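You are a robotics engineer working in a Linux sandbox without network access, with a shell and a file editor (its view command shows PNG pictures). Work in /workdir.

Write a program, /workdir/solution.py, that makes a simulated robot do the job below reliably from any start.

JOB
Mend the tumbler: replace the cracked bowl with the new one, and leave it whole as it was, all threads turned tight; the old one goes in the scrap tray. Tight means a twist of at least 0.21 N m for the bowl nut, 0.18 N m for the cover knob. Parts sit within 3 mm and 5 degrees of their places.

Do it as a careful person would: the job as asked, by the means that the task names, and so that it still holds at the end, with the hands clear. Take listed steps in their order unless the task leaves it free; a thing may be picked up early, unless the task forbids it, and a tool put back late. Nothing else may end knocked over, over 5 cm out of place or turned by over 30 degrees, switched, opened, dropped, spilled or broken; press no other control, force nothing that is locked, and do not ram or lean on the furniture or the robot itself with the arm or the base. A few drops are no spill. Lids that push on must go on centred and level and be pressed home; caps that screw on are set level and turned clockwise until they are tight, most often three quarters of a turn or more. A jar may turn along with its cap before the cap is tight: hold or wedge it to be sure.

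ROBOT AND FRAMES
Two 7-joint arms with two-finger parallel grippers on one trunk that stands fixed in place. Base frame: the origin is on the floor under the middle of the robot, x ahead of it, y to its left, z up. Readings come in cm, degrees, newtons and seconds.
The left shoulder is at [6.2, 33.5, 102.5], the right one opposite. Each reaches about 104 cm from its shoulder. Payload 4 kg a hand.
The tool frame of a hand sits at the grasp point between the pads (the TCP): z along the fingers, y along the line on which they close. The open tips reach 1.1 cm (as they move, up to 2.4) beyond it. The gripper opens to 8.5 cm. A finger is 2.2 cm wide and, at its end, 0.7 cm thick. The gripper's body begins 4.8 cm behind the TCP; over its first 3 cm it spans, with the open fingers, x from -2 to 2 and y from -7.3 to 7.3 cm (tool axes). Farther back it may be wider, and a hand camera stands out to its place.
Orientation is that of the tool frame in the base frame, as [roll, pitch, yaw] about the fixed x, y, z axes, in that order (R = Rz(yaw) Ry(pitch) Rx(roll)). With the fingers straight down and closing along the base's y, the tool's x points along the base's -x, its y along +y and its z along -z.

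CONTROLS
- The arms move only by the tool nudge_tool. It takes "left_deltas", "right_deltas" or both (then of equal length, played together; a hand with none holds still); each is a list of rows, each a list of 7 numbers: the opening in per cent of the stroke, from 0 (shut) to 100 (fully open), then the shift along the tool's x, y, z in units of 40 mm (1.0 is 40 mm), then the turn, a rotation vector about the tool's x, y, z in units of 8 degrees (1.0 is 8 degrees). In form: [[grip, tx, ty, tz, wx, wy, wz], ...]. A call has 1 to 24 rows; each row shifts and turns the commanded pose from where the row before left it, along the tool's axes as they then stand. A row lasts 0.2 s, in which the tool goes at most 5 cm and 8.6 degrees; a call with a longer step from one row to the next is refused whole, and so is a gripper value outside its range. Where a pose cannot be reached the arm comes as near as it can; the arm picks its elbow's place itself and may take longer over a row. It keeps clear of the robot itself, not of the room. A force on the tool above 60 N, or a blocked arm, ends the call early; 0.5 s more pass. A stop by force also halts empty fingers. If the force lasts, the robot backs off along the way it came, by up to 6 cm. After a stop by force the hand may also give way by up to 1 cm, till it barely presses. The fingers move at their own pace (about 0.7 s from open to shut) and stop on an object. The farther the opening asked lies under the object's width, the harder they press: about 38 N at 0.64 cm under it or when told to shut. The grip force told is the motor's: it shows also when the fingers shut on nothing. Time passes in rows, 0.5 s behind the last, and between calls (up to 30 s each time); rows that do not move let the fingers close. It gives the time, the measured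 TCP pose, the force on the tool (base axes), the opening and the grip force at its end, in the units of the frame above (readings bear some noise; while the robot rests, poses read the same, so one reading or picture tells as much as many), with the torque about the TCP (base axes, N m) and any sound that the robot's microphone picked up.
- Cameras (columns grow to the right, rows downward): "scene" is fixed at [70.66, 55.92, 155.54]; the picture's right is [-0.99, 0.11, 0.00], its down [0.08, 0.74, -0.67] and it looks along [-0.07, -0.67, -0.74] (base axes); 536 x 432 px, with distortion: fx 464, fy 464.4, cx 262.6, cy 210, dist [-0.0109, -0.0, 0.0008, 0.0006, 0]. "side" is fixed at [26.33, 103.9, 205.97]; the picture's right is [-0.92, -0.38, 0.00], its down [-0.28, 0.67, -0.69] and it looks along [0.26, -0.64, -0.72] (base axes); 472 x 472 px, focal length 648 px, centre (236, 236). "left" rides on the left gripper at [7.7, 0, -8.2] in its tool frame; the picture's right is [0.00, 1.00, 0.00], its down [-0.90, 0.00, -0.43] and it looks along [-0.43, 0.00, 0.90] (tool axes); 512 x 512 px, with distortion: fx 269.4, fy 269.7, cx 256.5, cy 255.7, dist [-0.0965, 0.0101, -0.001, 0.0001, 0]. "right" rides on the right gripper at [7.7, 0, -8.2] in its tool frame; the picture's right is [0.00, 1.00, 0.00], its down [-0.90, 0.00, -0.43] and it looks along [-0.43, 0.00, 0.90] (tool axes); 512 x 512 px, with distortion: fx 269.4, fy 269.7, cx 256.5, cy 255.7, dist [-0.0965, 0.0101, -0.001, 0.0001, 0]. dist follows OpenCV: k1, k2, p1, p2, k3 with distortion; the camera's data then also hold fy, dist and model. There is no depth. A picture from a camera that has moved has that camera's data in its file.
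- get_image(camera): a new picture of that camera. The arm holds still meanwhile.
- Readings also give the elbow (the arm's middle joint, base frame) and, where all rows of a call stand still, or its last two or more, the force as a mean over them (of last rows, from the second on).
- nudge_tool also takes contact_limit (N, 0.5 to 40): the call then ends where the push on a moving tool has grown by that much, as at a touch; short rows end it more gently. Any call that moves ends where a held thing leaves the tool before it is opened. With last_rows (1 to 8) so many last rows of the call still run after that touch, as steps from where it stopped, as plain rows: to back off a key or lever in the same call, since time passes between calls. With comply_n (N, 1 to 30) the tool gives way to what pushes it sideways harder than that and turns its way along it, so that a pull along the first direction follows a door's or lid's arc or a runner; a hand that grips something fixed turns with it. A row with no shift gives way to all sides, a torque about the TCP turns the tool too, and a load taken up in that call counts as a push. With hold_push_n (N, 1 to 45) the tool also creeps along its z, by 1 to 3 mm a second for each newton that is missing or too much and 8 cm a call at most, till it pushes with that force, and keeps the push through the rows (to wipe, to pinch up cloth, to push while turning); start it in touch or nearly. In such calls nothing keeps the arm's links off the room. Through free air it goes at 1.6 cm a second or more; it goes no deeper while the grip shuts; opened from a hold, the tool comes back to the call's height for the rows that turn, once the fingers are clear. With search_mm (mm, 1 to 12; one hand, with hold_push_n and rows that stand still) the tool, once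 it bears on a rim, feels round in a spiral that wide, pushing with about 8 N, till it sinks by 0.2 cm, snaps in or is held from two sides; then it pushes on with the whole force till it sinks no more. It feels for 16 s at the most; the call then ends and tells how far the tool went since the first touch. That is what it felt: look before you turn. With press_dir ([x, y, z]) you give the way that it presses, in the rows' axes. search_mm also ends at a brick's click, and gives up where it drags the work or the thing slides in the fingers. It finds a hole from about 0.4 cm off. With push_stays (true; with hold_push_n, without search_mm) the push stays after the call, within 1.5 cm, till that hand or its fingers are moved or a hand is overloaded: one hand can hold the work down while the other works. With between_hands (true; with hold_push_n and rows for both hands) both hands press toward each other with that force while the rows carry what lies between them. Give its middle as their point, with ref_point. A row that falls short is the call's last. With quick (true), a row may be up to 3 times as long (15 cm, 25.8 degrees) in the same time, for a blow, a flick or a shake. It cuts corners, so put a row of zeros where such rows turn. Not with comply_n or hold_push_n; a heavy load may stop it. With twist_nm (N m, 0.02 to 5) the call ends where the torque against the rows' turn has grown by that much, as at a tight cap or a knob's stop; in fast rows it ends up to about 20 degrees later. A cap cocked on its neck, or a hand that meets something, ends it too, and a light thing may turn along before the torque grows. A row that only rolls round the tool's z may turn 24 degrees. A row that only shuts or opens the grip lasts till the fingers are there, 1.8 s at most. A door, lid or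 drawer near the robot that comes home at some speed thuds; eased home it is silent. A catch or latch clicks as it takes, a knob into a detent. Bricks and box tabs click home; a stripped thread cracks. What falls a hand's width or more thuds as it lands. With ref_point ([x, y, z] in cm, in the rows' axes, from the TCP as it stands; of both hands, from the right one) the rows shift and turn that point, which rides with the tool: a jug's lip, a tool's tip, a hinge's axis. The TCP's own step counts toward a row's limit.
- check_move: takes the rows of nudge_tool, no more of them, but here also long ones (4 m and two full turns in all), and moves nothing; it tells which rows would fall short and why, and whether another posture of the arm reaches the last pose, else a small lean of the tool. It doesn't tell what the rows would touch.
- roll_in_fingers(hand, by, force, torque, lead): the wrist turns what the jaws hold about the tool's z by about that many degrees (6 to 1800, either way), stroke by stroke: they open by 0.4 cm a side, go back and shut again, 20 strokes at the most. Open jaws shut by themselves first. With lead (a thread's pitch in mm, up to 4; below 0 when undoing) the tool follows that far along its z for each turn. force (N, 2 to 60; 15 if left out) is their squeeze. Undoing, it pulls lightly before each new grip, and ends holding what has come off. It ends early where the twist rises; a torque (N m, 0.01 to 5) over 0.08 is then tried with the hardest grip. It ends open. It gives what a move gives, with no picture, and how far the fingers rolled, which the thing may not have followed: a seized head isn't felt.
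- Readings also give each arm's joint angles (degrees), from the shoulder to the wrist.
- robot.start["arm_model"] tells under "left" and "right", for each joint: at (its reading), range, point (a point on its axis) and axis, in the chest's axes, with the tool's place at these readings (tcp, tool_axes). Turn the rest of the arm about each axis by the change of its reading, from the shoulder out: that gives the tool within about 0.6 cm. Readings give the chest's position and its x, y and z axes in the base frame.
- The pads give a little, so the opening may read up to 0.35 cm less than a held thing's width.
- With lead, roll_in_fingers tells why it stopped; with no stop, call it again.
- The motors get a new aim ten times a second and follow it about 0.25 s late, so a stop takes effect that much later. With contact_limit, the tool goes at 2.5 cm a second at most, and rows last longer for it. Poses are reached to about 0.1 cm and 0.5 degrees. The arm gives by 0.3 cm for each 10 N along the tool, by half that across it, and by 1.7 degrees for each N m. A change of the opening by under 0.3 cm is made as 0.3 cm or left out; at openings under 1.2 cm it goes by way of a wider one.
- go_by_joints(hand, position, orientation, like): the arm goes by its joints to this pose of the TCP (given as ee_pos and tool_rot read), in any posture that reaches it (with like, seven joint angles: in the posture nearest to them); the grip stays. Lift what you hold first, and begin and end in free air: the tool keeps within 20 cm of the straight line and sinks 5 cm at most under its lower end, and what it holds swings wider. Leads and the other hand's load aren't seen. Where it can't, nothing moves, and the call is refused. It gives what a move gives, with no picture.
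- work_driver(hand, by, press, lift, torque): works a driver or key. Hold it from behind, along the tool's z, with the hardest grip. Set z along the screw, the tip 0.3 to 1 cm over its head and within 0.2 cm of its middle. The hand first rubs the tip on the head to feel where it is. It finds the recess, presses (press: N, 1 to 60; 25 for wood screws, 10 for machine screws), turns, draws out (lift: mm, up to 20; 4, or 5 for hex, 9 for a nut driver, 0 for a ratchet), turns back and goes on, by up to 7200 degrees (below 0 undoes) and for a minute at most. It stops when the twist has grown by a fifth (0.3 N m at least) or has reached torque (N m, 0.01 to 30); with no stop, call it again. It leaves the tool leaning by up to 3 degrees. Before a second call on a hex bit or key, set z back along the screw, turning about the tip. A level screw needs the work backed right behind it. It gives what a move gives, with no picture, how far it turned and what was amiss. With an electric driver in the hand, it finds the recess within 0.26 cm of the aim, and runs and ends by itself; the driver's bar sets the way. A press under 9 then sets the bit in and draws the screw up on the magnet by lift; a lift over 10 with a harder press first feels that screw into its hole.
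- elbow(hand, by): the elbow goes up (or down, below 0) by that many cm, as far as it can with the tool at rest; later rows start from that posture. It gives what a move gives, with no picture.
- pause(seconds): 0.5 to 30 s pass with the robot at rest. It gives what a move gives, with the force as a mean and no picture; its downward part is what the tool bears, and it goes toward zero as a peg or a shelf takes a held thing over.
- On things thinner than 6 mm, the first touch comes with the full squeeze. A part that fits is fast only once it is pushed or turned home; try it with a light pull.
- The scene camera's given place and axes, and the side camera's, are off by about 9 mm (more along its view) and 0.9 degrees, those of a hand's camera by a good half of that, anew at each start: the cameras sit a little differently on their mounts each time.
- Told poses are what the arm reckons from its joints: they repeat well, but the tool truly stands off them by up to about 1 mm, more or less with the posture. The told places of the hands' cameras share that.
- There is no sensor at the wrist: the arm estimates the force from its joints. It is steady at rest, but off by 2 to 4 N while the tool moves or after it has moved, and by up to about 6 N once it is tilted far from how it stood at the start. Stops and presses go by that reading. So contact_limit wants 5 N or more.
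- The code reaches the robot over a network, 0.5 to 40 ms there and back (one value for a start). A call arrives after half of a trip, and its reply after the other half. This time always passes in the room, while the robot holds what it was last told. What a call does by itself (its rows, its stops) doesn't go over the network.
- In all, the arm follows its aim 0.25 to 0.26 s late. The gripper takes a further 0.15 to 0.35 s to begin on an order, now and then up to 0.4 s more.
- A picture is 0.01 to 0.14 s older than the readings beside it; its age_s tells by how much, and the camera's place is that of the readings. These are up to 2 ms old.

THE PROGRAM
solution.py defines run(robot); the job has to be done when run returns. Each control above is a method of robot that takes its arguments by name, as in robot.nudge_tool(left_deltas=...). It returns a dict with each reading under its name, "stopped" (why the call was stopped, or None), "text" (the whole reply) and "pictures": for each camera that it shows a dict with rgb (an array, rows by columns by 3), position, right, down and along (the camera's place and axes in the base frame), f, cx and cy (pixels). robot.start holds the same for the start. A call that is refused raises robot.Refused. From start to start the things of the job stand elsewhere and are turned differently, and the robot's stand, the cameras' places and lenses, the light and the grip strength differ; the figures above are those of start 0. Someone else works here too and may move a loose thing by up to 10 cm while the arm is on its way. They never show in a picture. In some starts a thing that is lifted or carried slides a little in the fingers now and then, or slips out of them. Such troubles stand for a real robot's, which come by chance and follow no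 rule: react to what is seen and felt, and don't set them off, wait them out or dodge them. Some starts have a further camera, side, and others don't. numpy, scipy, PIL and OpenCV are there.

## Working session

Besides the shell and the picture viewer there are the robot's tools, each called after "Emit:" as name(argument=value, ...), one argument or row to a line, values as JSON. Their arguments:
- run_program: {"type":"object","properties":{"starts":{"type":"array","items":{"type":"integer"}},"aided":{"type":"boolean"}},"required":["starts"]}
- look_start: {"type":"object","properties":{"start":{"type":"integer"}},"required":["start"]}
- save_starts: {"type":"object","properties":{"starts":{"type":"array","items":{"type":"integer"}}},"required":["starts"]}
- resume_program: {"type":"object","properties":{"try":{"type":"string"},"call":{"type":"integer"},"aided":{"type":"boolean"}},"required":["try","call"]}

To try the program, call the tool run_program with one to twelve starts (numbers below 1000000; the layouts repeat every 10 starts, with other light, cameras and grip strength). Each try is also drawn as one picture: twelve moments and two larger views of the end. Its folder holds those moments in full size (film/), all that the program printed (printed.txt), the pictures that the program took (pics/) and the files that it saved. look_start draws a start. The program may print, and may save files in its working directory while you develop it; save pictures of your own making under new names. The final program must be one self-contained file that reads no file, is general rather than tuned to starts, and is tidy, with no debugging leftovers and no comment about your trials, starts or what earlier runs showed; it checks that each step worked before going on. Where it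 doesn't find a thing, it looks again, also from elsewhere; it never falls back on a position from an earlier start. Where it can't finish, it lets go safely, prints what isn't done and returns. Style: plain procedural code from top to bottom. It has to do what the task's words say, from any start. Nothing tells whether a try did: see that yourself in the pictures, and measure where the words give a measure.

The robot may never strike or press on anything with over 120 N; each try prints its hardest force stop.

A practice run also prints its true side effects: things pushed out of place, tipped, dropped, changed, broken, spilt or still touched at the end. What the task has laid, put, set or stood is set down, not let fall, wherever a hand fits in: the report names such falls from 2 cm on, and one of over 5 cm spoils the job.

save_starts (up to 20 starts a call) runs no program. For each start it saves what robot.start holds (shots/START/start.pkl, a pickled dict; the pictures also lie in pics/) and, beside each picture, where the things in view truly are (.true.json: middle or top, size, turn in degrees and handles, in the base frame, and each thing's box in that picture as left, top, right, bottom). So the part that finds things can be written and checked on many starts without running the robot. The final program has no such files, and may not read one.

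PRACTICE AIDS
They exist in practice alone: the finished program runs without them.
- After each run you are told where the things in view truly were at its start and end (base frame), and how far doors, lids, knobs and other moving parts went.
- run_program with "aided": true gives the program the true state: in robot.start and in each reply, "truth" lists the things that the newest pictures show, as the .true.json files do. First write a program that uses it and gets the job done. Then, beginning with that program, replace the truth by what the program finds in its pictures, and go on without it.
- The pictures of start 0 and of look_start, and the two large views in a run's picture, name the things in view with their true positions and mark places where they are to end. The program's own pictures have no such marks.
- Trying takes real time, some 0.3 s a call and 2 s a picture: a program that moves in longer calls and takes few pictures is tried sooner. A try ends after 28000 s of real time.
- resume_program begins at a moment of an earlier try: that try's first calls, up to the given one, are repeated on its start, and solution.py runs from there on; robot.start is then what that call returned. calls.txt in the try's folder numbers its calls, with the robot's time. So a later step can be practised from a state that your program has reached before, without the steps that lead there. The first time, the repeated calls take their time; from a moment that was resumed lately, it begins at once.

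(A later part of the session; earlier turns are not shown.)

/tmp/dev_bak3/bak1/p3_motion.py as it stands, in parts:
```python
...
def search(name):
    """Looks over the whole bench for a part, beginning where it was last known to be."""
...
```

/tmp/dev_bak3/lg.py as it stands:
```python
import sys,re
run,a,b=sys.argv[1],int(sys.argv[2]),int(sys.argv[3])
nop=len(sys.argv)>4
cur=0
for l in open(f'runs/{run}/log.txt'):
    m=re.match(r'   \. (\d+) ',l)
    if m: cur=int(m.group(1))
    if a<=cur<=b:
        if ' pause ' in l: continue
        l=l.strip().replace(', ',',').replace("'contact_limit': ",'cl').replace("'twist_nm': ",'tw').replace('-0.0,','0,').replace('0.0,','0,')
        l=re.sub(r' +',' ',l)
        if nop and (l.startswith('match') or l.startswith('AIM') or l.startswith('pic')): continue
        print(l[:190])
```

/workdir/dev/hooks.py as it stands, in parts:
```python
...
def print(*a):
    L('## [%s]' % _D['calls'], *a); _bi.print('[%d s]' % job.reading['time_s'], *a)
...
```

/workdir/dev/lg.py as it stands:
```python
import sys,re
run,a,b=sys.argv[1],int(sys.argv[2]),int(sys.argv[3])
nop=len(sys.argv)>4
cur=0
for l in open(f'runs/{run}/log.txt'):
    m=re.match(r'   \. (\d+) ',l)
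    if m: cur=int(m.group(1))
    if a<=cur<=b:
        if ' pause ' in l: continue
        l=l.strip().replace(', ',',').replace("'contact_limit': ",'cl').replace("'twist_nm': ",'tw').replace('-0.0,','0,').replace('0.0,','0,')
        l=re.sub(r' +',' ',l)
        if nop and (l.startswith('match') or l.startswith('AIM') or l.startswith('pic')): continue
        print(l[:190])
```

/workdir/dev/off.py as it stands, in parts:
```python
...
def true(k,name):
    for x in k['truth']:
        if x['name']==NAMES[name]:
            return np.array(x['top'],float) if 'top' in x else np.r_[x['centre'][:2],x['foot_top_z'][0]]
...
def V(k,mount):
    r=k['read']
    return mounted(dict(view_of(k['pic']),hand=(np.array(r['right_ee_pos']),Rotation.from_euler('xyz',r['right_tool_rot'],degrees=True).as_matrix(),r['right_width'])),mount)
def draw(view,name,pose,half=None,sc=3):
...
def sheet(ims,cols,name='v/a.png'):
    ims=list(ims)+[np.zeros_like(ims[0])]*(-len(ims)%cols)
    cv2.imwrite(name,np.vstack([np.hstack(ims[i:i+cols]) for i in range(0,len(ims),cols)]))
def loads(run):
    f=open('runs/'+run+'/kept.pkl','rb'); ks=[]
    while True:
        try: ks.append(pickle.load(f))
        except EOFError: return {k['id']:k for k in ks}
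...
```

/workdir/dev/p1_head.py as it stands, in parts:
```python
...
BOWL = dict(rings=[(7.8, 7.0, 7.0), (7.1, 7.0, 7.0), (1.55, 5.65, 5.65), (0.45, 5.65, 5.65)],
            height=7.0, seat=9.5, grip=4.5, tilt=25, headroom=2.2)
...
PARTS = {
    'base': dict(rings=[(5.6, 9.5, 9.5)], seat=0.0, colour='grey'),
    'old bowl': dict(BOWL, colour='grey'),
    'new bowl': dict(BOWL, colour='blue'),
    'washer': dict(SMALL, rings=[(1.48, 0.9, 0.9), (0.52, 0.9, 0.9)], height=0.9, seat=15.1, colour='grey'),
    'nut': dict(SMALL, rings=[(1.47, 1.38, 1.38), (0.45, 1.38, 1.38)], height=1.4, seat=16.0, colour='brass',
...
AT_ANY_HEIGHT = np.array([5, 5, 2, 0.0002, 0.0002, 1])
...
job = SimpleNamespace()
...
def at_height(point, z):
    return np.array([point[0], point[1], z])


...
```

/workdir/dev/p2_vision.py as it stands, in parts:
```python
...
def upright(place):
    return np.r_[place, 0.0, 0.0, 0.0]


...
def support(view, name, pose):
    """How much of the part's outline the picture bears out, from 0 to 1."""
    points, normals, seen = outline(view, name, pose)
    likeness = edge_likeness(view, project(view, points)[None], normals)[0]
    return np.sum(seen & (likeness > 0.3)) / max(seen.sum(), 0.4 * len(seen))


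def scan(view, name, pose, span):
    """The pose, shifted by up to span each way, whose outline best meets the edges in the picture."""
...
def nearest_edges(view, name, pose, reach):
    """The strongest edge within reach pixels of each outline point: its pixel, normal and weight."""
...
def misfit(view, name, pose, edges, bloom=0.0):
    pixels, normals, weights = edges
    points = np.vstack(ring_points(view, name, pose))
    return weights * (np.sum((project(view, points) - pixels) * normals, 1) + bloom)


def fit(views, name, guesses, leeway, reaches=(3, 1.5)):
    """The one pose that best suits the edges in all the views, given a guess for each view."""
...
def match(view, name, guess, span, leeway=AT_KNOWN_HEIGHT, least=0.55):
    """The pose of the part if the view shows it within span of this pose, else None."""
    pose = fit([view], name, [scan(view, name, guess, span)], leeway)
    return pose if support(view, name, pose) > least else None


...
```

View /workdir/v/a.png

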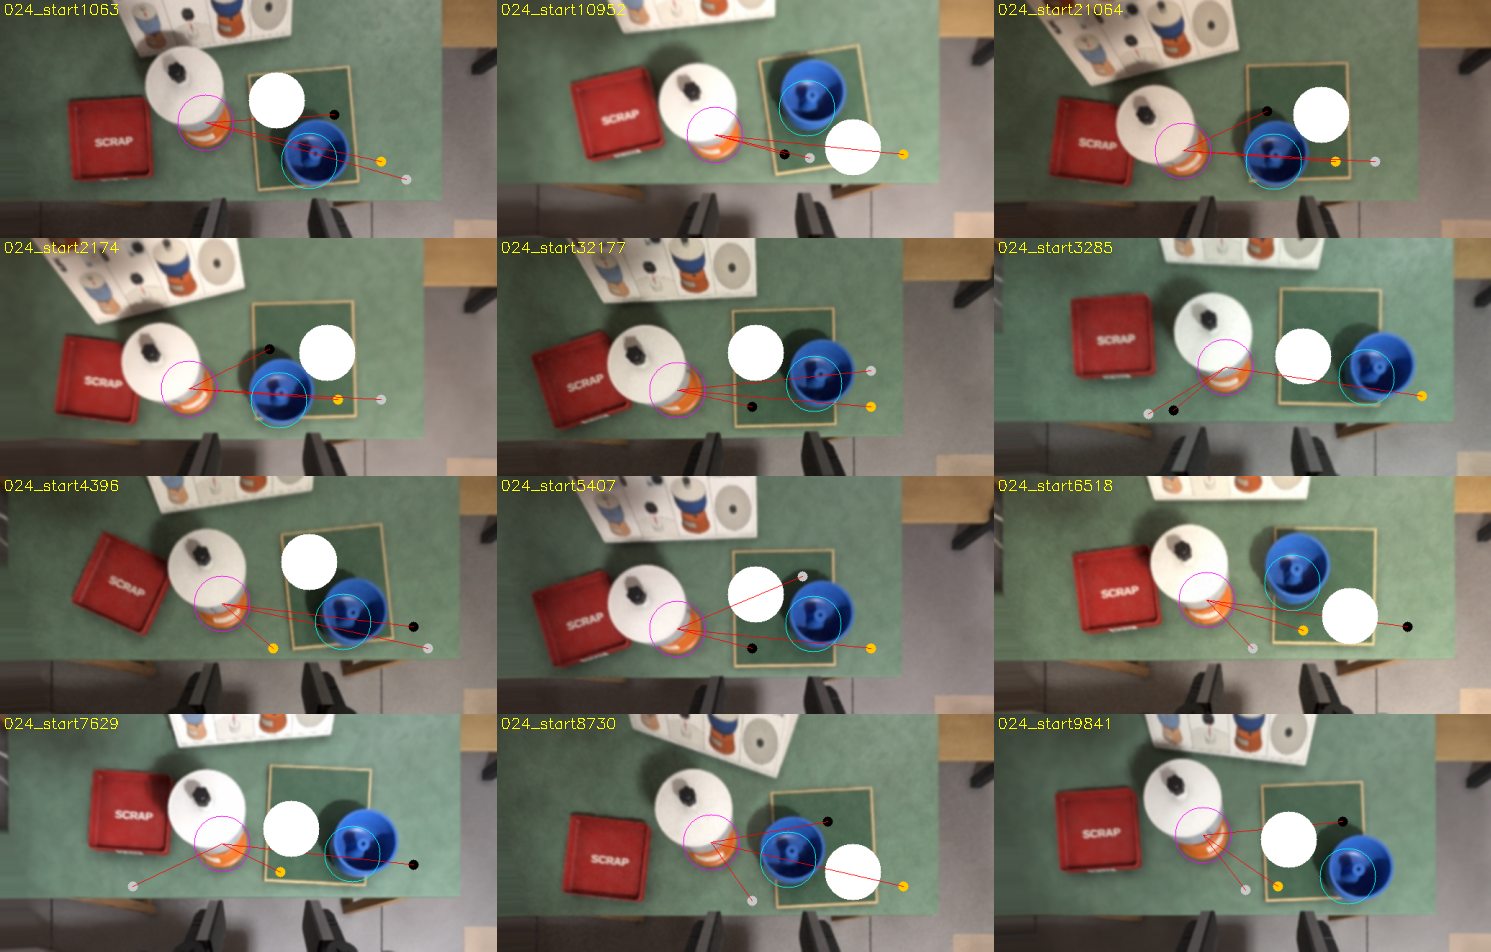

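```bash
cd /workdir && cat runs/025_start51221/printed.txt runs/024_start6518/printed.txt; for r in 025_start51221 024_start6518; do awk '$1>=20 && $1<=230{printf "%s:%s%s ", $1,$2,($4=="nudge_tool"?"":($4=="get_image"?"P":"J"))} END{print "\n"}' runs/$r/calls.txt | fold -w 220; done; python3 dev/lg.py 029_start6518 470 490 x; cat > solution.py <<'EOF'
def show(tag, r):
    print(tag, r['time_s'], r['right_ee_pos'], r['right_tool_rot'], 'F', r['right_wrist_force'], 'T', r['right_wrist_torque'], 'w', r['right_width'], r['stopped'])
def truth(r):
    t = r.get('truth'); t = t.get('things', t) if isinstance(t, dict) else t
    for x in t or []:
        if any(k in x['name'] for k in ('nut', 'washer', 'base', 'knob')):
            print('   ', {k: v for k, v in x.items() if k not in ('box', 'boxes')})
def run(robot):
    print(robot.start['text'][-500:])
    show('start', robot.start)
    truth(robot.get_image(camera='right'))
    show('pause', robot.pause(seconds=1))
EOF
```

```text
Setback: the hand caught on something as it rose.
The nut is tight: 0.31 N m.
The knob is tight: 0.42 N m.
The tumbler is mended and the cracked bowl is in the tray.
Setback: the nut slipped out of the fingers.
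The nut is tight: 0.28 N m.
Setback: the knob did not go down onto its seat.
Setback: the hand caught on something as it rose.
The knob is tight: 0.34 N m.
The tumbler is mended and the cracked bowl is in the tray.
20:40.7P 21:43.1J 22:47.4 23:47.4P 24:49.5 25:49.5P 26:51.3 27:52.4 28:55.5 29:56.8 30:62.5 31:63.6 32:69.3 33:70.6 34:76.4 35:77.3 36:82.9 37:84.2 38:89.9 39:91.0 40:96.7 41:97.8 42:103.6 43:104.7 44:110.3 45:111.0 46:1
12.1 47:117.8 48:119.1 49:124.8 50:126.1 51:131.8 52:133.3 53:139.0 54:140.1 55:145.9 56:146.8 57:147.7 58:153.4 59:154.1 60:155.4 61:161.1 62:162.0 63:163.3 64:169.2 65:169.9 66:171.0 67:176.7 68:177.6 69:178.5 70:179.6
 71:181.8 72:183.0 73:184.3 74:186.4 75:189.5 76:192.1 77:195.3J 78:195.3P 79:197.6J 80:202.0 81:202.0P 82:204.3 83:204.3P 84:206.2 85:208.5 86:209.6 87:212.7 88:213.8 89:219.5 90:220.6 91:221.5 92:222.6 93:225.7 94:227.
4 95:229.7 96:233.3 97:235.6 98:236.7 99:237.8 100:240.9 101:243.2J 102:243.2P 103:245.6J 104:249.7 105:249.7P 106:251.6 107:251.6P 108:252.9 109:255.8 110:257.1 111:260.0 112:261.9 113:263.4 114:266.9 115:269.3 116:270.
6 117:271.7 118:274.2 119:276.6J 120:276.6P 121:278.9J 122:282.6 123:282.6P 124:284.0 125:284.1P 126:287.4 127:288.5 128:291.5 129:292.8 130:298.3 131:299.9 132:305.4 133:306.7 134:312.3 135:313.4 136:319.0 137:320.1 138
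:325.6 139:326.7 140:332.3 141:333.4 142:338.9 143:339.9 144:345.4 145:346.6 146:352.1 147:353.2 148:358.7 149:359.5 150:360.6 151:366.2 152:368.1 153:373.8 154:375.0 155:380.5 156:381.4 157:383.4 158:389.1 159:389.8 160
:391.1 161:396.7 162:397.6 163:398.8 164:404.4 165:405.1 166:406.2 167:411.8 168:412.7 169:413.6 170:416.1 171:419.2 172:421.1 173:422.6 174:426.1 175:428.4 176:429.5 177:430.8 178:433.3 179:435.6J 180:435.6P 181:438.0J 
182:441.9 183:442.0P 184:443.5 185:443.5P 186:444.5 187:448.0 188:449.3 189:452.6 190:454.5 191:456.0 192:459.9 193:462.2 194:463.3 195:465.3 196:467.7 197:470.0J 198:470.0P 199:472.5J 200:475.2 201:475.2P 202:476.6 203:
476.6P 204:481.2 205:482.6 206:487.1 207:488.4 208:493.8 209:494.9 210:496.6 211:498.6 212:498.6P 213:503.5 214:506.1 215:507.4 216:508.5 217:510.2 218:513.9 219:516.2J 220:516.2P 221:519.3J 222:524.2 223:526.0 224:526.0
P 225:527.7 226:527.7P 227:529.7 228:532.4 229:532.4P 230:533.8 

20:39.6P 21:42.0J 22:45.3 23:45.3P 24:47.4 25:47.5P 26:48.4 27:50.0 28:51.1 29:54.2 30:55.3 31:61.0 32:62.1 33:67.7 34:69.0 35:74.8 36:75.7 37:81.3 38:82.6 39:88.6 40:89.8 41:95.4 42:96.5 43:102.1 44:103.2 45:108.9 46:11
0.0 47:115.6 48:116.9 49:122.5 50:123.9 51:129.6 52:130.7 53:136.3 54:137.1 55:138.2 56:143.8 57:144.8 58:145.9 59:151.5 60:152.2 61:153.4 62:159.0 63:160.0 64:160.9 65:162.0 66:165.0 67:166.9 68:170.2 69:174.2 70:177.0 
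71:178.1 72:179.5 73:183.4 74:185.9J 75:185.9P 76:188.3J 77:190.9 78:190.9P 79:192.4 80:192.5P 81:195.5 82:197.7 83:199.0 84:201.9 85:204.4 86:207.5 87:211.0 88:213.6 89:214.7 90:215.6 91:218.8 92:221.1J 93:221.1P 94:223
.5J 95:226.5 96:226.5P 97:227.9 98:227.9P 99:231.2 100:232.3 101:235.4 102:236.7 103:242.2 104:243.3 105:248.7 106:250.0 107:255.5 108:256.4 109:261.8 110:263.1 111:268.7 112:269.8 113:275.3 114:276.6 115:282.1 116:283.2
 117:288.8 118:289.9 119:295.3 120:296.4 121:301.9 122:302.8 123:303.9 124:309.3 125:310.4 126:316.0 127:317.2 128:322.6 129:323.6 130:325.1 131:330.7 132:331.4 133:332.5 134:338.1 135:339.0 136:339.9 137:342.4 138:345.5
 139:347.1 140:348.4 141:349.6 142:351.1 143:354.1J 144:354.1P 145:356.4J 146:359.9 147:359.9P 148:361.2 149:361.2P 150:363.6 151:363.6P 152:364.8 153:367.5 154:372.9 155:376.4 156:376.4P 157:377.4 158:379.7 159:381.0 16
0:386.8 161:391.3 162:392.2 163:394.6 164:398.2 165:400.4 166:401.5 167:402.8 168:405.5 169:407.9J 170:408.0P 171:410.3J 172:413.7 173:413.7P 174:415.0 175:415.1P 176:416.0 177:419.5 178:420.9 179:424.2 180:426.1 181:427
.6 182:431.5 183:433.9 184:435.2 185:436.6 186:439.7 187:442.0J 188:442.1P 189:445.2J 190:447.7 191:447.7P 192:449.1 193:449.1P 194:453.0 195:457.5 196:458.6 197:464.0 198:465.1 199:467.2 200:468.7 201:468.7P 202:473.5 2
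03:475.8 204:477.1 205:478.2 206:479.9 207:483.6 208:486.6J 209:486.6P 210:489.1J 211:493.7 212:495.4 213:495.4P 214:496.4 215:496.5P 216:498.9 217:500.9 218:500.9P 219:502.7 220:504.5 221:504.5P 222:505.4 223:505.4P 224
:506.4 225:507.1 226:510.0 227:511.5 228:511.5P 229:512.9 230:514.6 

. 471 n x1 g55 [-0.02,-0.03,0.17,0,0,0.31] t944 p[64.05,-45.08,81.49] r[180,0,-11.5] F[0.1,2.4,2.8] T-0.01 w4.72
. 472 n x9 g55 [0,0,4.0,0,0,0.0] {cl7} t946 p[64.05,-45.05,77.51] r[180,0,-11.5] F[0.4,1.0,2.4] T0.08 w4.72
. 473 n x1 g20 [0,0,0,0,0,0.0] t947 p[64.05,-45.05,77.51] r[180,0,-11.5] F[0.3,0.9,2.3] T0.08 w2.96
HELD knob [-0.11 -0.01 -0. ] true [-0.04 0.06 0.1 ]
. 475 n x3 g20 [0,0,-8.56,0,0,0.0] t948 p[64.02,-45.07,86.08] r[180,0.1,-11.5] F[-1.7,2.2,-1.8] T-0.08 w2.96
. 476 n x7 g20 [1.23,-15.74,-12.2,0,0,-14.25] t950 p[66.75,-29.42,98.3] r[179.9,-0.2,2.9] F[0,0.4,-0.6] T0.05 w2.96
. 477 n x6 g20 [5.3,-15.57,0,0,0,-14.84] t952 p[69.55,-13.19,98.26] r[180,0.1,17.7] F[-0.5,0.6,-0.3] T0.14 w2.96
. 478 n x10 g20 [0,0,2.42,0,0,0.0] {cl6} t955 p[69.56,-13.22,96.56] r[179.9,0,17.7] F[0.2,-0.8,2.1] T0.07 w2.92 STOP stopped in row 10 (right hand): the force on the tool changed by as much 
LOWER knob onto 94.08 above -0.03
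. 479 n x7 g20 [0,0,0.03,0,0,149.95] {tw0.25} t958 p[69.45,-13.28,96.52] r[179.9,-0.2,-132.4] F[-6.4,-0.5,0.9] T0.06 w2.92
TWIST 0.012 yaw -132.4
. 480 n x1 g45 [0,0,0,0,0,0.0] t960 p[69.44,-13.28,96.52] r[179.9,-0.2,-132.5] F[-0.4,2.6,-0.5] T0.03 w3.84
. 481 n x13 g45 [0,0,0,0,0,-300.0] t964 p[69.6,-13.19,96.55] r[179.9,-0.2,30.5] F[-1.8,1.6,0.9] T0.04 w3.84
. 482 n x1 g45 [0.08,0,0.38,-0.09,0.05,-0.03] t965 p[69.66,-13.15,96.18] r[179.9,-0.1,30.5] F[-1.7,-0.6,-0.9] T0.01 w3.84
. 483 n x18 g45 [-0.03,-0.14,0.03,0.17,0.07,-137.28] t966 p[69.55,-13.18,96.11] r[179.9,-0.2,32.0] F[-0.6,0.5,0.4] T-0.02 w3.84
. 484 n x17 g45 [-0.01,-0.05,-0.04,0.29,0.02,-135.78] t967 p[69.55,-13.18,96.12] r[179.9,-0.2,32.5] F[-0.4,1.1,-0.4] T-0.02 w3.84
. 485 n x17 g45 [-0.01,-0.05,-0.03,0.28,0.02,-135.28] t968 p[69.4,-13.23,96.1] r[179.9,-0.2,32.9] F[0.3,1.0,-0.5] T-0.04 w3.84
## [485] Setback: the arm fell short of its aim.
. 486 n x1 g55 [0,0,0,0,0,0.0] t969 p[69.44,-13.19,96.07] r[179.9,-0.2,33.0] F[-0.2,1.4,-1.0] T0.02 w4.72
. 487 n x5 g55 [0.01,0,-2.2,0,0,0.0] {cl12} t970 p[69.24,-13.32,97.83] r[179.6,-0.8,32.4] F[-1.4,1.3,-1.3] T0.05 w4.72
. 488 go_by_joints t983 p[60.05,-27.06,112.04] r[-179.6,-20.1,-0.1] F[-1.6,2.8,0.0] T-0.1 w4.72
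. 489 go_by_joints t985 p[41.96,-19.01,123.98] r[180,-40.2,-0.1] F[-0.6,-0.1,1.9] T0.02 w4.72
```

Emit:
resume_program(
  try="028_start799209",
  call=141,
  aided=true,
)

```text
start 799209: the program ran to its end; ended at 351 s after 2 calls; force stops 0; side effects: none; picture: runs/031_start799209/film.png
truly, at the start (base frame, cm): vibratory tumbler base middle [67.9, -15.7, 84.3], turned -123.0 degrees; new bowl middle [65.0, -52.0, 78.4], turned -141.0 degrees; tumbler cover middle [67.9, -15.7, 91.7], turned -123.0 degrees; cover knob middle [67.9, -15.7, 94.4], turned -123.0 degrees; cracked bowl middle [67.9, -15.7, 87.0], turned -123.0 degrees; scrap tray top [75.4, 8.4, 74.4], turned -94.0 degrees
truly, at the end (base frame, cm): vibratory tumbler base middle [67.9, -15.7, 84.3], turned -122.0 degrees; new bowl middle [65.0, -52.0, 78.4], turned -141.0 degrees; spacer washer middle [67.9, -15.7, 89.5], turned -122.0 degrees; tumbler cover middle [71.0, -35.0, 76.7], turned -140.0 degrees; bowl nut middle [67.9, -15.7, 91.2], turned 120.0 degrees; cover knob middle [61.0, -68.9, 74.9], turned -80.0 degrees; cracked bowl middle [67.9, -15.7, 87.0], turned -122.0 degrees; scrap tray top [75.4, 8.4, 74.4], turned -94.0 degrees; scrap tray middle [75.4, 8.4, 75.3], turned -94.0 degrees; tumbler parts board middle [72.5, -42.1, 74.4], turned -93.0 degrees; tumbler leaflet middle [105.5, -24.1, 87.3], turned -85.0 degrees
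.1, 155.3]
left_elbow: [14.19, 69.12, 122.58]
right_ee_pos: [67.94, -15.78, 99.64]
right_tool_rot: [-180.0, 0.1, 166.1]
right_wrist_force: [1.3, 0.6, 0.1]
right_wrist_torque: [-0.14, 0.32, 0.02]
right_width: 4.68
right_grasp_force: 0.1
right_joint angles: [3.3, 57.7, -52.3, 34.2, 42.7, 98.6, 136.0]
right_elbow: [41.3, -31.7, 125.4]
right joints allow a turn about the tool's z of: [330.0, -40.0]
chest position: [-0.02, -0.01, 102.48]
chest axes: [[1.0, 0.0, 0.0], [0.0, 1.0, 0.0], [0.0, 0.0, 1.0]]
start 349.4 [67.94, -15.78, 99.64] [-180.0, 0.1, 166.1] F [1.3, 0.6, 0.1] T [-0.14, 0.32, 0.02] w 4.68 None
    {'name': 'vibratory tumbler base', 'centre': [67.9, -15.7, 84.3], 'size': [14.0, 14.0, 20.6], 'yaw': -122.0, 'tilt': 0, 'foot_top_z': [74.0, 94.6]}
    {'name': 'spacer washer', 'centre': [67.9, -15.7, 89.5], 'size': [3.0, 3.0, 0.9], 'yaw': -122.0, 'tilt': 0, 'foot_top_z': [89.1, 90.0]}
    {'name': 'bowl nut', 'centre': [67.9, -15.7, 91.2], 'size': [3.0, 3.0, 1.4], 'yaw': 120.0, 'tilt': 0, 'foot_top_z': [90.5, 91.9]}
    {'name': 'cover knob', 'centre': [61.0, -68.9, 74.9], 'size': [3.0, 3.0, 1.8], 'yaw': -80.0, 'tilt': 0, 'foot_top_z': [74.0, 75.7]}
pause 351.0 [67.95, -15.8, 99.65] [-180.0, 0.1, 166.1] F [1.3, 0.9, -0.1] T [-0.16, 0.26, 0.0] w 4.68 None
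```

```bash
cd /workdir && cp dev/clean_025.py solution.py; cat runs/031_start799209/printed.txt
```

```text
.1, 155.3]
left_elbow: [14.19, 69.12, 122.58]
right_ee_pos: [67.94, -15.78, 99.64]
right_tool_rot: [-180.0, 0.1, 166.1]
right_wrist_force: [1.3, 0.6, 0.1]
right_wrist_torque: [-0.14, 0.32, 0.02]
right_width: 4.68
right_grasp_force: 0.1
right_joint angles: [3.3, 57.7, -52.3, 34.2, 42.7, 98.6, 136.0]
right_elbow: [41.3, -31.7, 125.4]
right joints allow a turn about the tool's z of: [330.0, -40.0]
chest position: [-0.02, -0.01, 102.48]
chest axes: [[1.0, 0.0, 0.0], [0.0, 1.0, 0.0], [0.0, 0.0, 1.0]]
start 349.4 [67.94, -15.78, 99.64] [-180.0, 0.1, 166.1] F [1.3, 0.6, 0.1] T [-0.14, 0.32, 0.02] w 4.68 None
    {'name': 'vibratory tumbler base', 'centre': [67.9, -15.7, 84.3], 'size': [14.0, 14.0, 20.6], 'yaw': -122.0, 'tilt': 0, 'foot_top_z': [74.0, 94.6]}
    {'name': 'spacer washer', 'centre': [67.9, -15.7, 89.5], 'size': [3.0, 3.0, 0.9], 'yaw': -122.0, 'tilt': 0, 'foot_top_z': [89.1, 90.0]}
    {'name': 'bowl nut', 'centre': [67.9, -15.7, 91.2], 'size': [3.0, 3.0, 1.4], 'yaw': 120.0, 'tilt': 0, 'foot_top_z': [90.5, 91.9]}
    {'name': 'cover knob', 'centre': [61.0, -68.9, 74.9], 'size': [3.0, 3.0, 1.8], 'yaw': -80.0, 'tilt': 0, 'foot_top_z': [74.0, 75.7]}
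pause 351.0 [67.95, -15.8, 99.65] [-180.0, 0.1, 166.1] F [1.3, 0.9, -0.1] T [-0.16, 0.26, 0.0] w 4.68 None
```

```bash
cd /workdir && cp runs/031_start799209/solution.py solution.py
```

```text
(no output)
```

Emit:
resume_program(
  try="028_start799209",
  call=137,
  aided=true,
)

```text
start 799209: the program ran to its end; ended at 340 s after 2 calls; force stops 0; side effects: vibe nut is still touched; picture: runs/032_start799209/film.png
truly, at the start (base frame, cm): vibratory tumbler base middle [67.9, -15.7, 84.3], turned -123.0 degrees; new bowl middle [65.0, -52.0, 78.4], turned -141.0 degrees; tumbler cover middle [67.9, -15.7, 91.7], turned -123.0 degrees; cover knob middle [67.9, -15.7, 94.4], turned -123.0 degrees; cracked bowl middle [67.9, -15.7, 87.0], turned -123.0 degrees; scrap tray top [75.4, 8.4, 74.4], turned -94.0 degrees
truly, at the end (base frame, cm): vibratory tumbler base middle [67.9, -15.7, 84.3], turned -122.0 degrees; new bowl middle [65.0, -52.0, 78.4], turned -141.0 degrees; spacer washer middle [67.9, -15.7, 89.5], turned -122.0 degrees; tumbler cover middle [71.0, -35.0, 76.7], turned -140.0 degrees; bowl nut middle [67.9, -15.7, 96.3], turned 120.0 degrees; cover knob middle [61.0, -68.9, 74.9], turned -80.0 degrees; cracked bowl middle [67.9, -15.7, 87.0], turned -122.0 degrees; scrap tray top [75.4, 8.4, 74.4], turned -94.0 degrees; scrap tray middle [75.4, 8.4, 75.3], turned -94.0 degrees; tumbler parts board middle [72.5, -42.1, 74.4], turned -93.0 degrees; tumbler leaflet middle [105.5, -24.1, 87.3], turned -85.0 degrees
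, 155.3]
left_elbow: [14.19, 69.12, 122.58]
right_ee_pos: [67.95, -15.81, 97.96]
right_tool_rot: [-180.0, 0.2, 166.1]
right_wrist_force: [0.8, 0.9, -0.5]
right_wrist_torque: [-0.23, 0.24, -0.01]
right_width: 3.0
right_grasp_force: 40.5
right_joint angles: [2.0, 58.4, -53.9, 37.5, 43.9, 96.2, 134.4]
right_elbow: [41.6, -32.6, 125.0]
right joints allow a turn about the tool's z of: [330.0, -40.0]
chest position: [-0.02, -0.01, 102.48]
chest axes: [[1.0, 0.0, 0.0], [0.0, 1.0, 0.0], [0.0, 0.0, 1.0]]
start 338.8 [67.95, -15.81, 97.96] [-180.0, 0.2, 166.1] F [0.8, 0.9, -0.5] T [-0.23, 0.24, -0.01] w 3.0 None
    {'name': 'vibratory tumbler base', 'centre': [67.9, -15.7, 84.3], 'size': [14.0, 14.0, 20.6], 'yaw': -122.0, 'tilt': 0, 'foot_top_z': [74.0, 94.6]}
    {'name': 'spacer washer', 'centre': [67.9, -15.7, 89.5], 'size': [3.0, 3.0, 0.9], 'yaw': -122.0, 'tilt': 0, 'foot_top_z': [89.1, 90.0]}
    {'name': 'bowl nut', 'centre': [67.9, -15.7, 96.3], 'size': [3.0, 3.0, 1.4], 'yaw': 120.0, 'tilt': 0, 'foot_top_z': [95.6, 97.0]}
    {'name': 'cover knob', 'centre': [61.0, -68.9, 74.9], 'size': [3.0, 3.0, 1.8], 'yaw': -80.0, 'tilt': 0, 'foot_top_z': [74.0, 75.7]}
pause 340.4 [67.95, -15.8, 97.94] [-180.0, 0.2, 166.1] F [0.9, 0.9, -0.6] T [-0.22, 0.25, -0.03] w 3.0 None
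```

```bash
cd /workdir && cp dev/clean_025.py solution.py; cat runs/032_start799209/printed.txt
```

```text
, 155.3]
left_elbow: [14.19, 69.12, 122.58]
right_ee_pos: [67.95, -15.81, 97.96]
right_tool_rot: [-180.0, 0.2, 166.1]
right_wrist_force: [0.8, 0.9, -0.5]
right_wrist_torque: [-0.23, 0.24, -0.01]
right_width: 3.0
right_grasp_force: 40.5
right_joint angles: [2.0, 58.4, -53.9, 37.5, 43.9, 96.2, 134.4]
right_elbow: [41.6, -32.6, 125.0]
right joints allow a turn about the tool's z of: [330.0, -40.0]
chest position: [-0.02, -0.01, 102.48]
chest axes: [[1.0, 0.0, 0.0], [0.0, 1.0, 0.0], [0.0, 0.0, 1.0]]
start 338.8 [67.95, -15.81, 97.96] [-180.0, 0.2, 166.1] F [0.8, 0.9, -0.5] T [-0.23, 0.24, -0.01] w 3.0 None
    {'name': 'vibratory tumbler base', 'centre': [67.9, -15.7, 84.3], 'size': [14.0, 14.0, 20.6], 'yaw': -122.0, 'tilt': 0, 'foot_top_z': [74.0, 94.6]}
    {'name': 'spacer washer', 'centre': [67.9, -15.7, 89.5], 'size': [3.0, 3.0, 0.9], 'yaw': -122.0, 'tilt': 0, 'foot_top_z': [89.1, 90.0]}
    {'name': 'bowl nut', 'centre': [67.9, -15.7, 96.3], 'size': [3.0, 3.0, 1.4], 'yaw': 120.0, 'tilt': 0, 'foot_top_z': [95.6, 97.0]}
    {'name': 'cover knob', 'centre': [61.0, -68.9, 74.9], 'size': [3.0, 3.0, 1.8], 'yaw': -80.0, 'tilt': 0, 'foot_top_z': [74.0, 75.7]}
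pause 340.4 [67.95, -15.8, 97.94] [-180.0, 0.2, 166.1] F [0.9, 0.9, -0.6] T [-0.22, 0.25, -0.03] w 3.0 None
```

```bash
cd /workdir && cat > dev/t33.py <<'EOF'
"""Offline: how far the bowl's, the washer's and the cover's middles read from the rod's axis."""
exec(open('dev/off.py').read()); exec(open('dev/p3_motion.py').read())
import glob
PARTS['rim']=dict(rings=BOWL['rings'][:2])
rows={}
for f in sorted(glob.glob('runs/02[0-9]_*/kept.pkl')+glob.glob('runs/01[89]_*/kept.pkl')):
    run=f.split('/')[1]; ks=loads(run); ref=None; line=[]
    for k in ks.values():
        if 'find_rod' not in k['tag'] or not k['step'].startswith('put_on'): continue
        v=V(k,k['mount']); job.table=k['table']; st=k['step'][7:]
        if k['truth']:
            tb=true(k,'base')
        g=at_height(v['at'],0)
        def est(name,seat,span=0.6): 
            p=match(v,name,upright(at_height(g,job.table+seat)),span,AT_ANY_HEIGHT,least=0.7)
            return p if p is not None and abs(p[2]-job.table-seat)<0.5 else None
        b=est('base',0)
        if b is not None and st=='new bowl': ref=b; continue
        if ref is None: continue
        c=est('cover',15.9) if st in('cover','knob') else None
        full=est('new bowl',9.5)
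        if st=='knob' or (st=='cover' and 'on_rod' in k['tag']):
            if c is not None: rows.setdefault('cover vs nut/'+st,[]).append(c[:2]-ref[:2])
            continue
        if full is None: continue
        rim=fit([v],'rim',[full],AT_ANY_HEIGHT)
        key=st+('/after' if 'on_rod' in k['tag'] else '/before')
        if key=='nut/after':
            n=est('nut',16.0)
            if n is not None: rows.setdefault('nut vs base',[]).append(n[:2]-ref[:2]); ref=n
        rows.setdefault('full '+key,[]).append(full[:2]-ref[:2]); rows.setdefault('rim  '+key,[]).append(rim[:2]-ref[:2])
        rows.setdefault('full-rim '+key,[]).append(full[:2]-rim[:2])
for k,v in sorted(rows.items()):
    d=np.linalg.norm(v,axis=1); print('%-28s n=%3d mean %s  median %.2f p90 %.2f max %s'%(k,len(d),np.mean(v,0).round(2),np.median(d),np.percentile(d,90),np.sort(d)[-4:].round(2)))
EOF
time python3 dev/t33.py
```

```text
cover vs nut/cover           n= 40 mean [0.08 0.04]  median 0.12 p90 0.16 max [0.17 0.17 0.17 0.18]
cover vs nut/knob            n= 31 mean [0.07 0.01]  median 0.08 p90 0.10 max [0.1  0.1  0.11 0.11]
full cover/before            n= 16 mean [0.06 0.02]  median 0.09 p90 0.12 max [0.12 0.12 0.13 0.15]
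full new bowl/after          n= 16 mean [0.05 0.03]  median 0.11 p90 0.14 max [0.12 0.13 0.15 0.16]
full nut/after               n= 17 mean [0.05 0.03]  median 0.11 p90 0.13 max [0.13 0.13 0.13 0.14]
full nut/before              n= 17 mean [0.06 0.02]  median 0.12 p90 0.21 max [0.2  0.21 0.21 0.24]
full washer/after            n= 18 mean [0.05 0.03]  median 0.12 p90 0.22 max [0.2  0.22 0.22 0.24]
full washer/before           n= 18 mean [0.04 0.02]  median 0.11 p90 0.15 max [0.14 0.14 0.16 0.2 ]
full-rim cover/before        n= 16 mean [0. 0.]  median 0.00 p90 0.00 max [0.   0.   0.01 0.01]
full-rim new bowl/after      n= 16 mean [-0. -0.]  median 0.01 p90 0.01 max [0.01 0.01 0.01 0.01]
full-rim nut/after           n= 17 mean [0. 0.]  median 0.00 p90 0.01 max [0.   0.01 0.01 0.01]
full-rim nut/before          n= 17 mean [-0. -0.]  median 0.00 p90 0.01 max [0.01 0.01 0.01 0.01]
full-rim washer/after        n= 18 mean [-0. -0.]  median 0.00 p90 0.01 max [0.01 0.01 0.01 0.01]
full-rim washer/before       n= 18 mean [-0. -0.]  median 0.00 p90 0.01 max [0.01 0.01 0.01 0.01]
nut vs base                  n= 16 mean [-0.01 -0.  ]  median 0.03 p90 0.07 max [0.05 0.07 0.08 0.14]
rim  cover/before            n= 16 mean [0.06 0.02]  median 0.09 p90 0.12 max [0.12 0.12 0.12 0.15]
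rim  new bowl/after          n= 16 mean [0.05 0.03]  median 0.11 p90 0.14 max [0.12 0.13 0.15 0.16]
rim  nut/after               n= 17 mean [0.05 0.03]  median 0.11 p90 0.13 max [0.12 0.13 0.13 0.14]
rim  nut/before              n= 17 mean [0.07 0.02]  median 0.12 p90 0.21 max [0.21 0.21 0.21 0.24]
rim  washer/after            n= 18 mean [0.06 0.04]  median 0.12 p90 0.22 max [0.2  0.22 0.22 0.24]
rim  washer/before           n= 18 mean [0.04 0.03]  median 0.11 p90 0.15 max [0.14 0.15 0.16 0.2 ]
real	1m1.510s
user	0m53.758s
sys	0m7.583s
```

```bash
cd /workdir && cat > dev/t34.py <<'EOF'
import glob,re,collections
c=collections.defaultdict(list)
for f in sorted(glob.glob('runs/02*/log.txt')+glob.glob('runs/01[6-9]*/log.txt')):
    step=None;cur=[]
    for l in open(f):
        if l.startswith('STEP'):
            if cur: c[step].append((f.split('/')[1],cur))
            step=re.search(r'STEP (.*?) call',l).group(1);cur=[]
        m=re.match(r'  LOWER (.*) onto (\S+) above (\S+)',l)
        if m and step.startswith('put_on') and float(m.group(2))>80: cur.append(float(m.group(3)))
for s,v in c.items():
    print(s,len(v),'first time:',sum(x[0]<0.45 for _,x in v),[(r,x) for r,x in v if x[0]>=0.45])
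EOF
python3 dev/t34.py
```

```text
put_on new bowl 17 first time: 16 [('022_start45', [0.66])]
put_on washer 16 first time: 16 []
put_on nut 16 first time: 15 [('029_start6518', [0.84, -0.04])]
put_on cover 12 first time: 11 [('022_start49', [1.43, -0.03])]
put_on knob 12 first time: 12 []
```

```bash
cd /workdir && cat > dev/t35.py <<'EOF'
exec(open('dev/off.py').read()); exec(open('dev/p3_motion.py').read())
import glob
PARTS['rim']=dict(rings=BOWL['rings'][:2]); PARTS['outer']=dict(rings=BOWL['rings'][:1])
ims=[]
for f in sorted(glob.glob('runs/02[0-9]_*/kept.pkl')+glob.glob('runs/01[89]_*/kept.pkl')):
    run=f.split('/')[1]; ks=loads(run); ref=None
    for k in ks.values():
        if 'find_rod' not in k['tag'] or not k['step'].startswith('put_on'): continue
        v=V(k,k['mount']); job.table=k['table']; st=k['step'][7:]
        g=at_height(v['at'],0)
        def est(name,seat,span=0.6): 
            p=match(v,name,upright(at_height(g,job.table+seat)),span,AT_ANY_HEIGHT,least=0.7)
            return p if p is not None and abs(p[2]-job.table-seat)<0.5 else None
        b=est('base',0)
        if b is not None and st=='new bowl': ref=b; continue
        if ref is None or st not in('washer','nut'): continue
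        if st=='nut' and 'on_rod' in k['tag']: continue
        full=est('new bowl',9.5); rim=est('rim',9.5); outer=est('outer',9.5); w=est('washer',15.1)
        if full is None: continue
        wide=fit([v],'new bowl',[full],AT_ANY_HEIGHT,reaches=(5,3,1.5))
        d=lambda p: None if p is None else (p[:2]-ref[:2]).round(2)
        print(run,st,'on_rod' in k['tag'],'full',d(full),'%.2f'%support(v,'new bowl',full),'wide',d(wide),'rim',d(rim),'outer',d(outer),'washer',d(w))
EOF
python3 dev/t35.py
```

```text
021_start41 washer False full [-0.16  0.03] 0.97 wide [-0.16  0.03] rim [-0.15  0.04] outer [-0.16  0.04] washer [-0.16 -0.02]
021_start41 washer True full [-0.1   0.04] 0.94 wide [-0.1   0.04] rim [-0.1   0.05] outer [-0.1   0.05] washer [-0.14  0.01]
021_start41 washer False full [-0.2   0.01] 0.94 wide [-0.2   0.01] rim [-0.2   0.01] outer [-0.2   0.01] washer [-0.2  -0.04]
021_start41 washer True full [-0.12 -0.03] 0.93 wide [-0.12 -0.03] rim [-0.12 -0.03] outer [-0.12 -0.03] washer [-0.   -0.09]
021_start41 nut False full [-0.08  0.03] 0.95 wide [-0.08  0.03] rim [-0.08  0.03] outer [-0.08  0.03] washer [ 0.02 -0.  ]
021_start42 washer False full [0.11 0.  ] 0.96 wide [0.11 0.  ] rim [0.11 0.01] outer [0.11 0.01] washer [ 0.1  -0.04]
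021_start42 washer True full [ 0.12 -0.01] 0.91 wide [ 0.12 -0.01] rim [ 0.12 -0.01] outer [ 0.12 -0.01] washer [-0.01 -0.  ]
021_start42 nut False full [ 0.13 -0.01] 0.93 wide [ 0.13 -0.01] rim [ 0.13 -0.01] outer [ 0.13 -0.01] washer [-0.01  0.  ]
021_start43 washer False full [ 0.11 -0.02] 0.93 wide [ 0.11 -0.02] rim [ 0.11 -0.01] outer [ 0.11 -0.01] washer [ 0.09 -0.06]
021_start43 washer True full [ 0.12 -0.01] 0.90 wide [ 0.12 -0.01] rim [ 0.12 -0.01] outer [ 0.11 -0.01] washer [-0.03  0.03]
021_start43 nut False full [ 0.11 -0.02] 0.94 wide [ 0.11 -0.02] rim [ 0.11 -0.02] outer [ 0.1  -0.02] washer [-0.04  0.01]
021_start44 washer False full [0.1  0.08] 0.93 wide [0.1  0.08] rim [0.11 0.08] outer [0.1  0.08] washer [0.08 0.03]
021_start44 washer True full [0.1  0.05] 0.94 wide [0.1  0.05] rim [0.1  0.05] outer [0.1  0.05] washer [ 0.1  -0.01]
021_start44 washer False full [0.12 0.07] 0.97 wide [0.12 0.07] rim [0.12 0.08] outer [0.11 0.08] washer [0.12 0.01]
021_start44 washer True full [0.13 0.09] 0.91 wide [0.13 0.09] rim [0.13 0.09] outer [0.13 0.09] washer [ 0.08 -0.06]
021_start44 nut False full [0.1  0.07] 0.86 wide [0.1  0.07] rim [0.1  0.07] outer [0.1  0.07] washer [ 0.05 -0.08]
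021_start44 nut False full [0.13 0.04] 0.88 wide [0.13 0.04] rim [0.13 0.05] outer [0.12 0.05] washer [ 0.08 -0.09]
022_start45 washer False full [ 0.08 -0.01] 0.97 wide [ 0.08 -0.01] rim [ 0.08 -0.01] outer [ 0.08 -0.01] washer [ 0.07 -0.05]
022_start45 washer True full [ 0.08 -0.03] 0.97 wide [ 0.08 -0.03] rim [ 0.09 -0.03] outer [ 0.08 -0.03] washer [ 0.07 -0.09]
022_start45 nut False full [ 0.07 -0.04] 0.96 wide [ 0.07 -0.04] rim [ 0.07 -0.03] outer [ 0.06 -0.04] washer [ 0.05 -0.1 ]
022_start46 washer False full [-0.1   0.05] 0.93 wide [-0.1   0.05] rim [-0.09  0.05] outer [-0.1   0.05] washer [-0.11 -0.01]
022_start46 washer True full [-0.11  0.04] 0.93 wide [-0.11  0.04] rim [-0.11  0.04] outer [-0.12  0.04] washer None
022_start46 nut False full [-0.09  0.03] 0.94 wide [-0.09  0.03] rim [-0.09  0.03] outer [-0.1   0.03] washer None
022_start47 washer False full [0.08 0.09] 0.96 wide [0.08 0.09] rim [0.08 0.1 ] outer [0.07 0.09] washer [0.08 0.04]
022_start47 washer True full [0.06 0.23] 0.98 wide [0.05 0.23] rim [0.06 0.09] outer [0.05 0.09] washer [ 0.02 -0.05]
022_start47 nut False full [0.06 0.19] 0.95 wide [0.06 0.19] rim [0.06 0.09] outer [0.05 0.08] washer [ 0.02 -0.06]
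022_start48 washer False full [ 0.09 -0.  ] 0.96 wide [ 0.09 -0.  ] rim [0.09 0.  ] outer [ 0.09 -0.  ] washer [ 0.07 -0.03]
022_start48 washer True full [0.2  0.02] 0.98 wide [0.2  0.02] rim [0.07 0.02] outer [0.06 0.02] washer [-0.02  0.02]
022_start48 nut False full [0.21 0.01] 0.99 wide [0.21 0.01] rim [0.07 0.01] outer [0.07 0.01] washer [-0.02  0.  ]
022_start49 washer False full [-0.01 -0.04] 0.97 wide [-0.01 -0.03] rim [-0.01 -0.03] outer [-0.01 -0.03] washer [-0.03 -0.08]
022_start49 washer True full [ 0.03 -0.01] 0.97 wide [ 0.03 -0.01] rim [ 0.02 -0.02] outer [ 0.02 -0.01] washer [-0.01 -0.02]
022_start49 nut False full [-0.01 -0.04] 0.98 wide [-0.   -0.04] rim [-0.01 -0.04] outer [-0.01 -0.03] washer [-0.04 -0.05]
022_start50 washer False full [ 0.11 -0.06] 0.95 wide [ 0.11 -0.06] rim [ 0.11 -0.05] outer [ 0.11 -0.05] washer [ 0.08 -0.09]
022_start50 washer True full [ 0.13 -0.05] 0.97 wide [ 0.13 -0.05] rim [ 0.13 -0.05] outer [ 0.13 -0.05] washer [ 0.1  -0.04]
022_start50 nut False full [ 0.08 -0.05] 0.96 wide [ 0.08 -0.05] rim [ 0.08 -0.05] outer [ 0.08 -0.05] washer [ 0.06 -0.05]
022_start51 washer False full [0.09 0.11] 0.96 wide [0.09 0.11] rim [0.09 0.11] outer [0.09 0.11] washer [0.09 0.06]
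022_start51 washer True full [0.07 0.1 ] 0.94 wide [0.07 0.1 ] rim [0.07 0.1 ] outer [0.07 0.1 ] washer [-0.04  0.07]
022_start51 nut False full [0.09 0.08] 0.94 wide [0.09 0.08] rim [0.09 0.08] outer [0.09 0.09] washer [-0.01  0.04]
022_start52 washer False full [ 0.01 -0.11] 0.95 wide [ 0.01 -0.11] rim [ 0.02 -0.1 ] outer [ 0.01 -0.11] washer [-0.01 -0.12]
022_start52 washer True full [ 0.01 -0.07] 0.92 wide [ 0.01 -0.07] rim [ 0.01 -0.07] outer [-0.   -0.07] washer [0.16 0.03]
022_start52 nut False full [ 0.   -0.21] 0.94 wide [ 0.   -0.21] rim [ 0.   -0.21] outer [-0.   -0.21] washer [ 0.15 -0.13]
029_start51221 washer False full [0.08 0.04] 0.97 wide [0.08 0.04] rim [0.09 0.04] outer [0.09 0.04] washer [ 0.07 -0.  ]
029_start51221 washer True full [0.21 0.04] 0.96 wide [0.21 0.04] rim [0.1  0.04] outer [0.1  0.04] washer [-0.07  0.01]
029_start51221 nut False full [0.2  0.03] 0.96 wide [0.19 0.02] rim [0.11 0.03] outer [0.11 0.03] washer [-0.05 -0.  ]
029_start6518 washer False full [0.09 0.02] 0.98 wide [0.09 0.02] rim [0.09 0.02] outer [0.09 0.02] washer [ 0.05 -0.03]
029_start6518 washer True full [0.1  0.01] 0.99 wide [0.1  0.01] rim [0.1  0.01] outer [0.1  0.01] washer [-0.04 -0.02]
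029_start6518 nut False full [0.07 0.02] 0.95 wide [0.07 0.02] rim [0.07 0.03] outer [0.07 0.03] washer [-0.08  0.  ]
029_start744754 washer False full [0.01 0.14] 0.97 wide [0.01 0.14] rim [0.01 0.14] outer [0.01 0.14] washer [0.01 0.09]
029_start744754 washer True full [-0.03  0.22] 0.96 wide [-0.03  0.22] rim [-0.03  0.1 ] outer [-0.03  0.1 ] washer [ 0.02 -0.06]
029_start744754 nut False full [0.02 0.24] 0.95 wide [0.02 0.24] rim [0.02 0.14] outer [0.02 0.14] washer [ 0.07 -0.04]
029_start799209 washer False full [ 0.02 -0.02] 0.95 wide [ 0.02 -0.02] rim [ 0.02 -0.02] outer [ 0.02 -0.02] washer [-0.01 -0.07]
029_start799209 washer True full [-0.   -0.02] 0.95 wide [-0.   -0.02] rim [ 0.01 -0.02] outer [ 0.   -0.02] washer [-0.04 -0.07]
029_start799209 nut False full [ 0.01 -0.01] 0.96 wide [ 0.01 -0.01] rim [ 0.01 -0.01] outer [ 0.01 -0.01] washer [-0.03 -0.06]
```

```bash
cd /workdir && cat > dev/t36.py <<'EOF'
exec(open('dev/off.py').read()); exec(open('dev/p3_motion.py').read())
PARTS['rim']=dict(rings=BOWL['rings'][:2])
ks=loads('022_start48'); ims=[]
for k in ks.values():
    if 'find_rod' in k['tag'] and k['step']=='put_on nut' and 'on_rod' not in k['tag']:
        v=V(k,k['mount']); job.table=k['table']; g=upright(at_height(v['at'],job.table+9.5))
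        for name in ('new bowl','rim'):
            s=scan(v,name,g,0.6); p=fit([v],name,[s],AT_ANY_HEIGHT)
            print(name,s[:3],p,support(v,name,p),support(v,'rim',p))
            q=fit([v],'rim',[p],AT_ANY_HEIGHT,reaches=(3,3,1.5,1.5)); print('  refit',q)
            e=nearest_edges(v,'rim',p,3); print(misfit(v,'rim',p,e).round(1)[::3])
            ims.append(cv2.resize(draw(v,'new bowl',p),None,fx=2,fy=2))
        print(v['at'],true(k,'new bowl'),true(k,'base'),[x for x in k['truth'] if x['name']=='new bowl'])
sheet(ims,2)
EOF
python3 dev/t36.py
```

```text
new bowl [ 69.532 -13.238  83.59 ] [ 69.784 -13.182  83.592  -0.042  -0.      0.   ] 0.9927272727272727 1.0
  refit [ 69.787 -13.181  83.59   -0.042  -0.      0.   ]
[ 0.   0.  -0.   0.   0.   0.  -0.   0.   0.   0.3  0.2  0.3  0.1 -0.1 -0.2 -0.1 -0.2 -0.1 -0.  -0.2 -2.4 -1.8 -0.3 -0.3  0.   0.   0.1  0.1  0.1  0.  -0.   0.2  0.3  0.3  0.2 -0.1  0.1  0.1  0.5
 -0.   0.  -0.   0.   0.   0.  -0.  -0.  -0.  -0.3  0.  -0.2 -0.1  0.1 -0.   0.2 -0.1 -0.   0.1  0.1  0.1  0.   0.   0.1  0.4  0.3  0.1  0.1  0.3  0.3  0.2  0.1 -0.1 -0.1 -0.1 -0.2 -0.1 -0.5 -0.3
 -0.4 -0.4 -0.  -0. ]
rim [ 69.618 -13.152  83.59 ] [ 69.643 -13.181  83.585  -0.     -0.      0.   ] 1.0 1.0
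  refit [ 69.643 -13.182  83.585  -0.     -0.      0.   ]
[ 0.   0.   0.  -0.  -0.  -0.   0.   0.  -0.2  0.1  0.2  0.3  0.  -0.  -0.1 -0.1 -0.1 -0.   0.2  0.1 -2.3 -1.7 -0.2 -0.2  0.2  0.2  0.3  0.2 -0.   0.1  0.1  0.1  0.2  0.2  0.  -0.1  0.   0.   0.4
 -0.   0.  -0.   0.  -0.  -0.  -0.   0.  -0.   0.1  0.  -0.1 -0.1  0.  -0.1 -0.1 -0.1 -0.3 -0.   0.1 -0.  -0.2 -0.3 -0.2  0.1  0.1 -0.2 -0.   0.   0.1  0.1 -0.3 -0.2 -0.  -0.1 -0.1 -0.1 -0.2 -0.1
 -0.1 -0.2 -0.  -0. ]
[ 69.447 -13.238 105.879] [ 69.6 -13.2  83.5] [ 69.5 -13.2  74. ] [{'name': 'new bowl', 'centre': [69.6, -13.2, 87.0], 'size': [15.3, 15.3, 7.0], 'yaw': 152.0, 'tilt': 0, 'foot_top_z': [83.5, 90.5]}]
```

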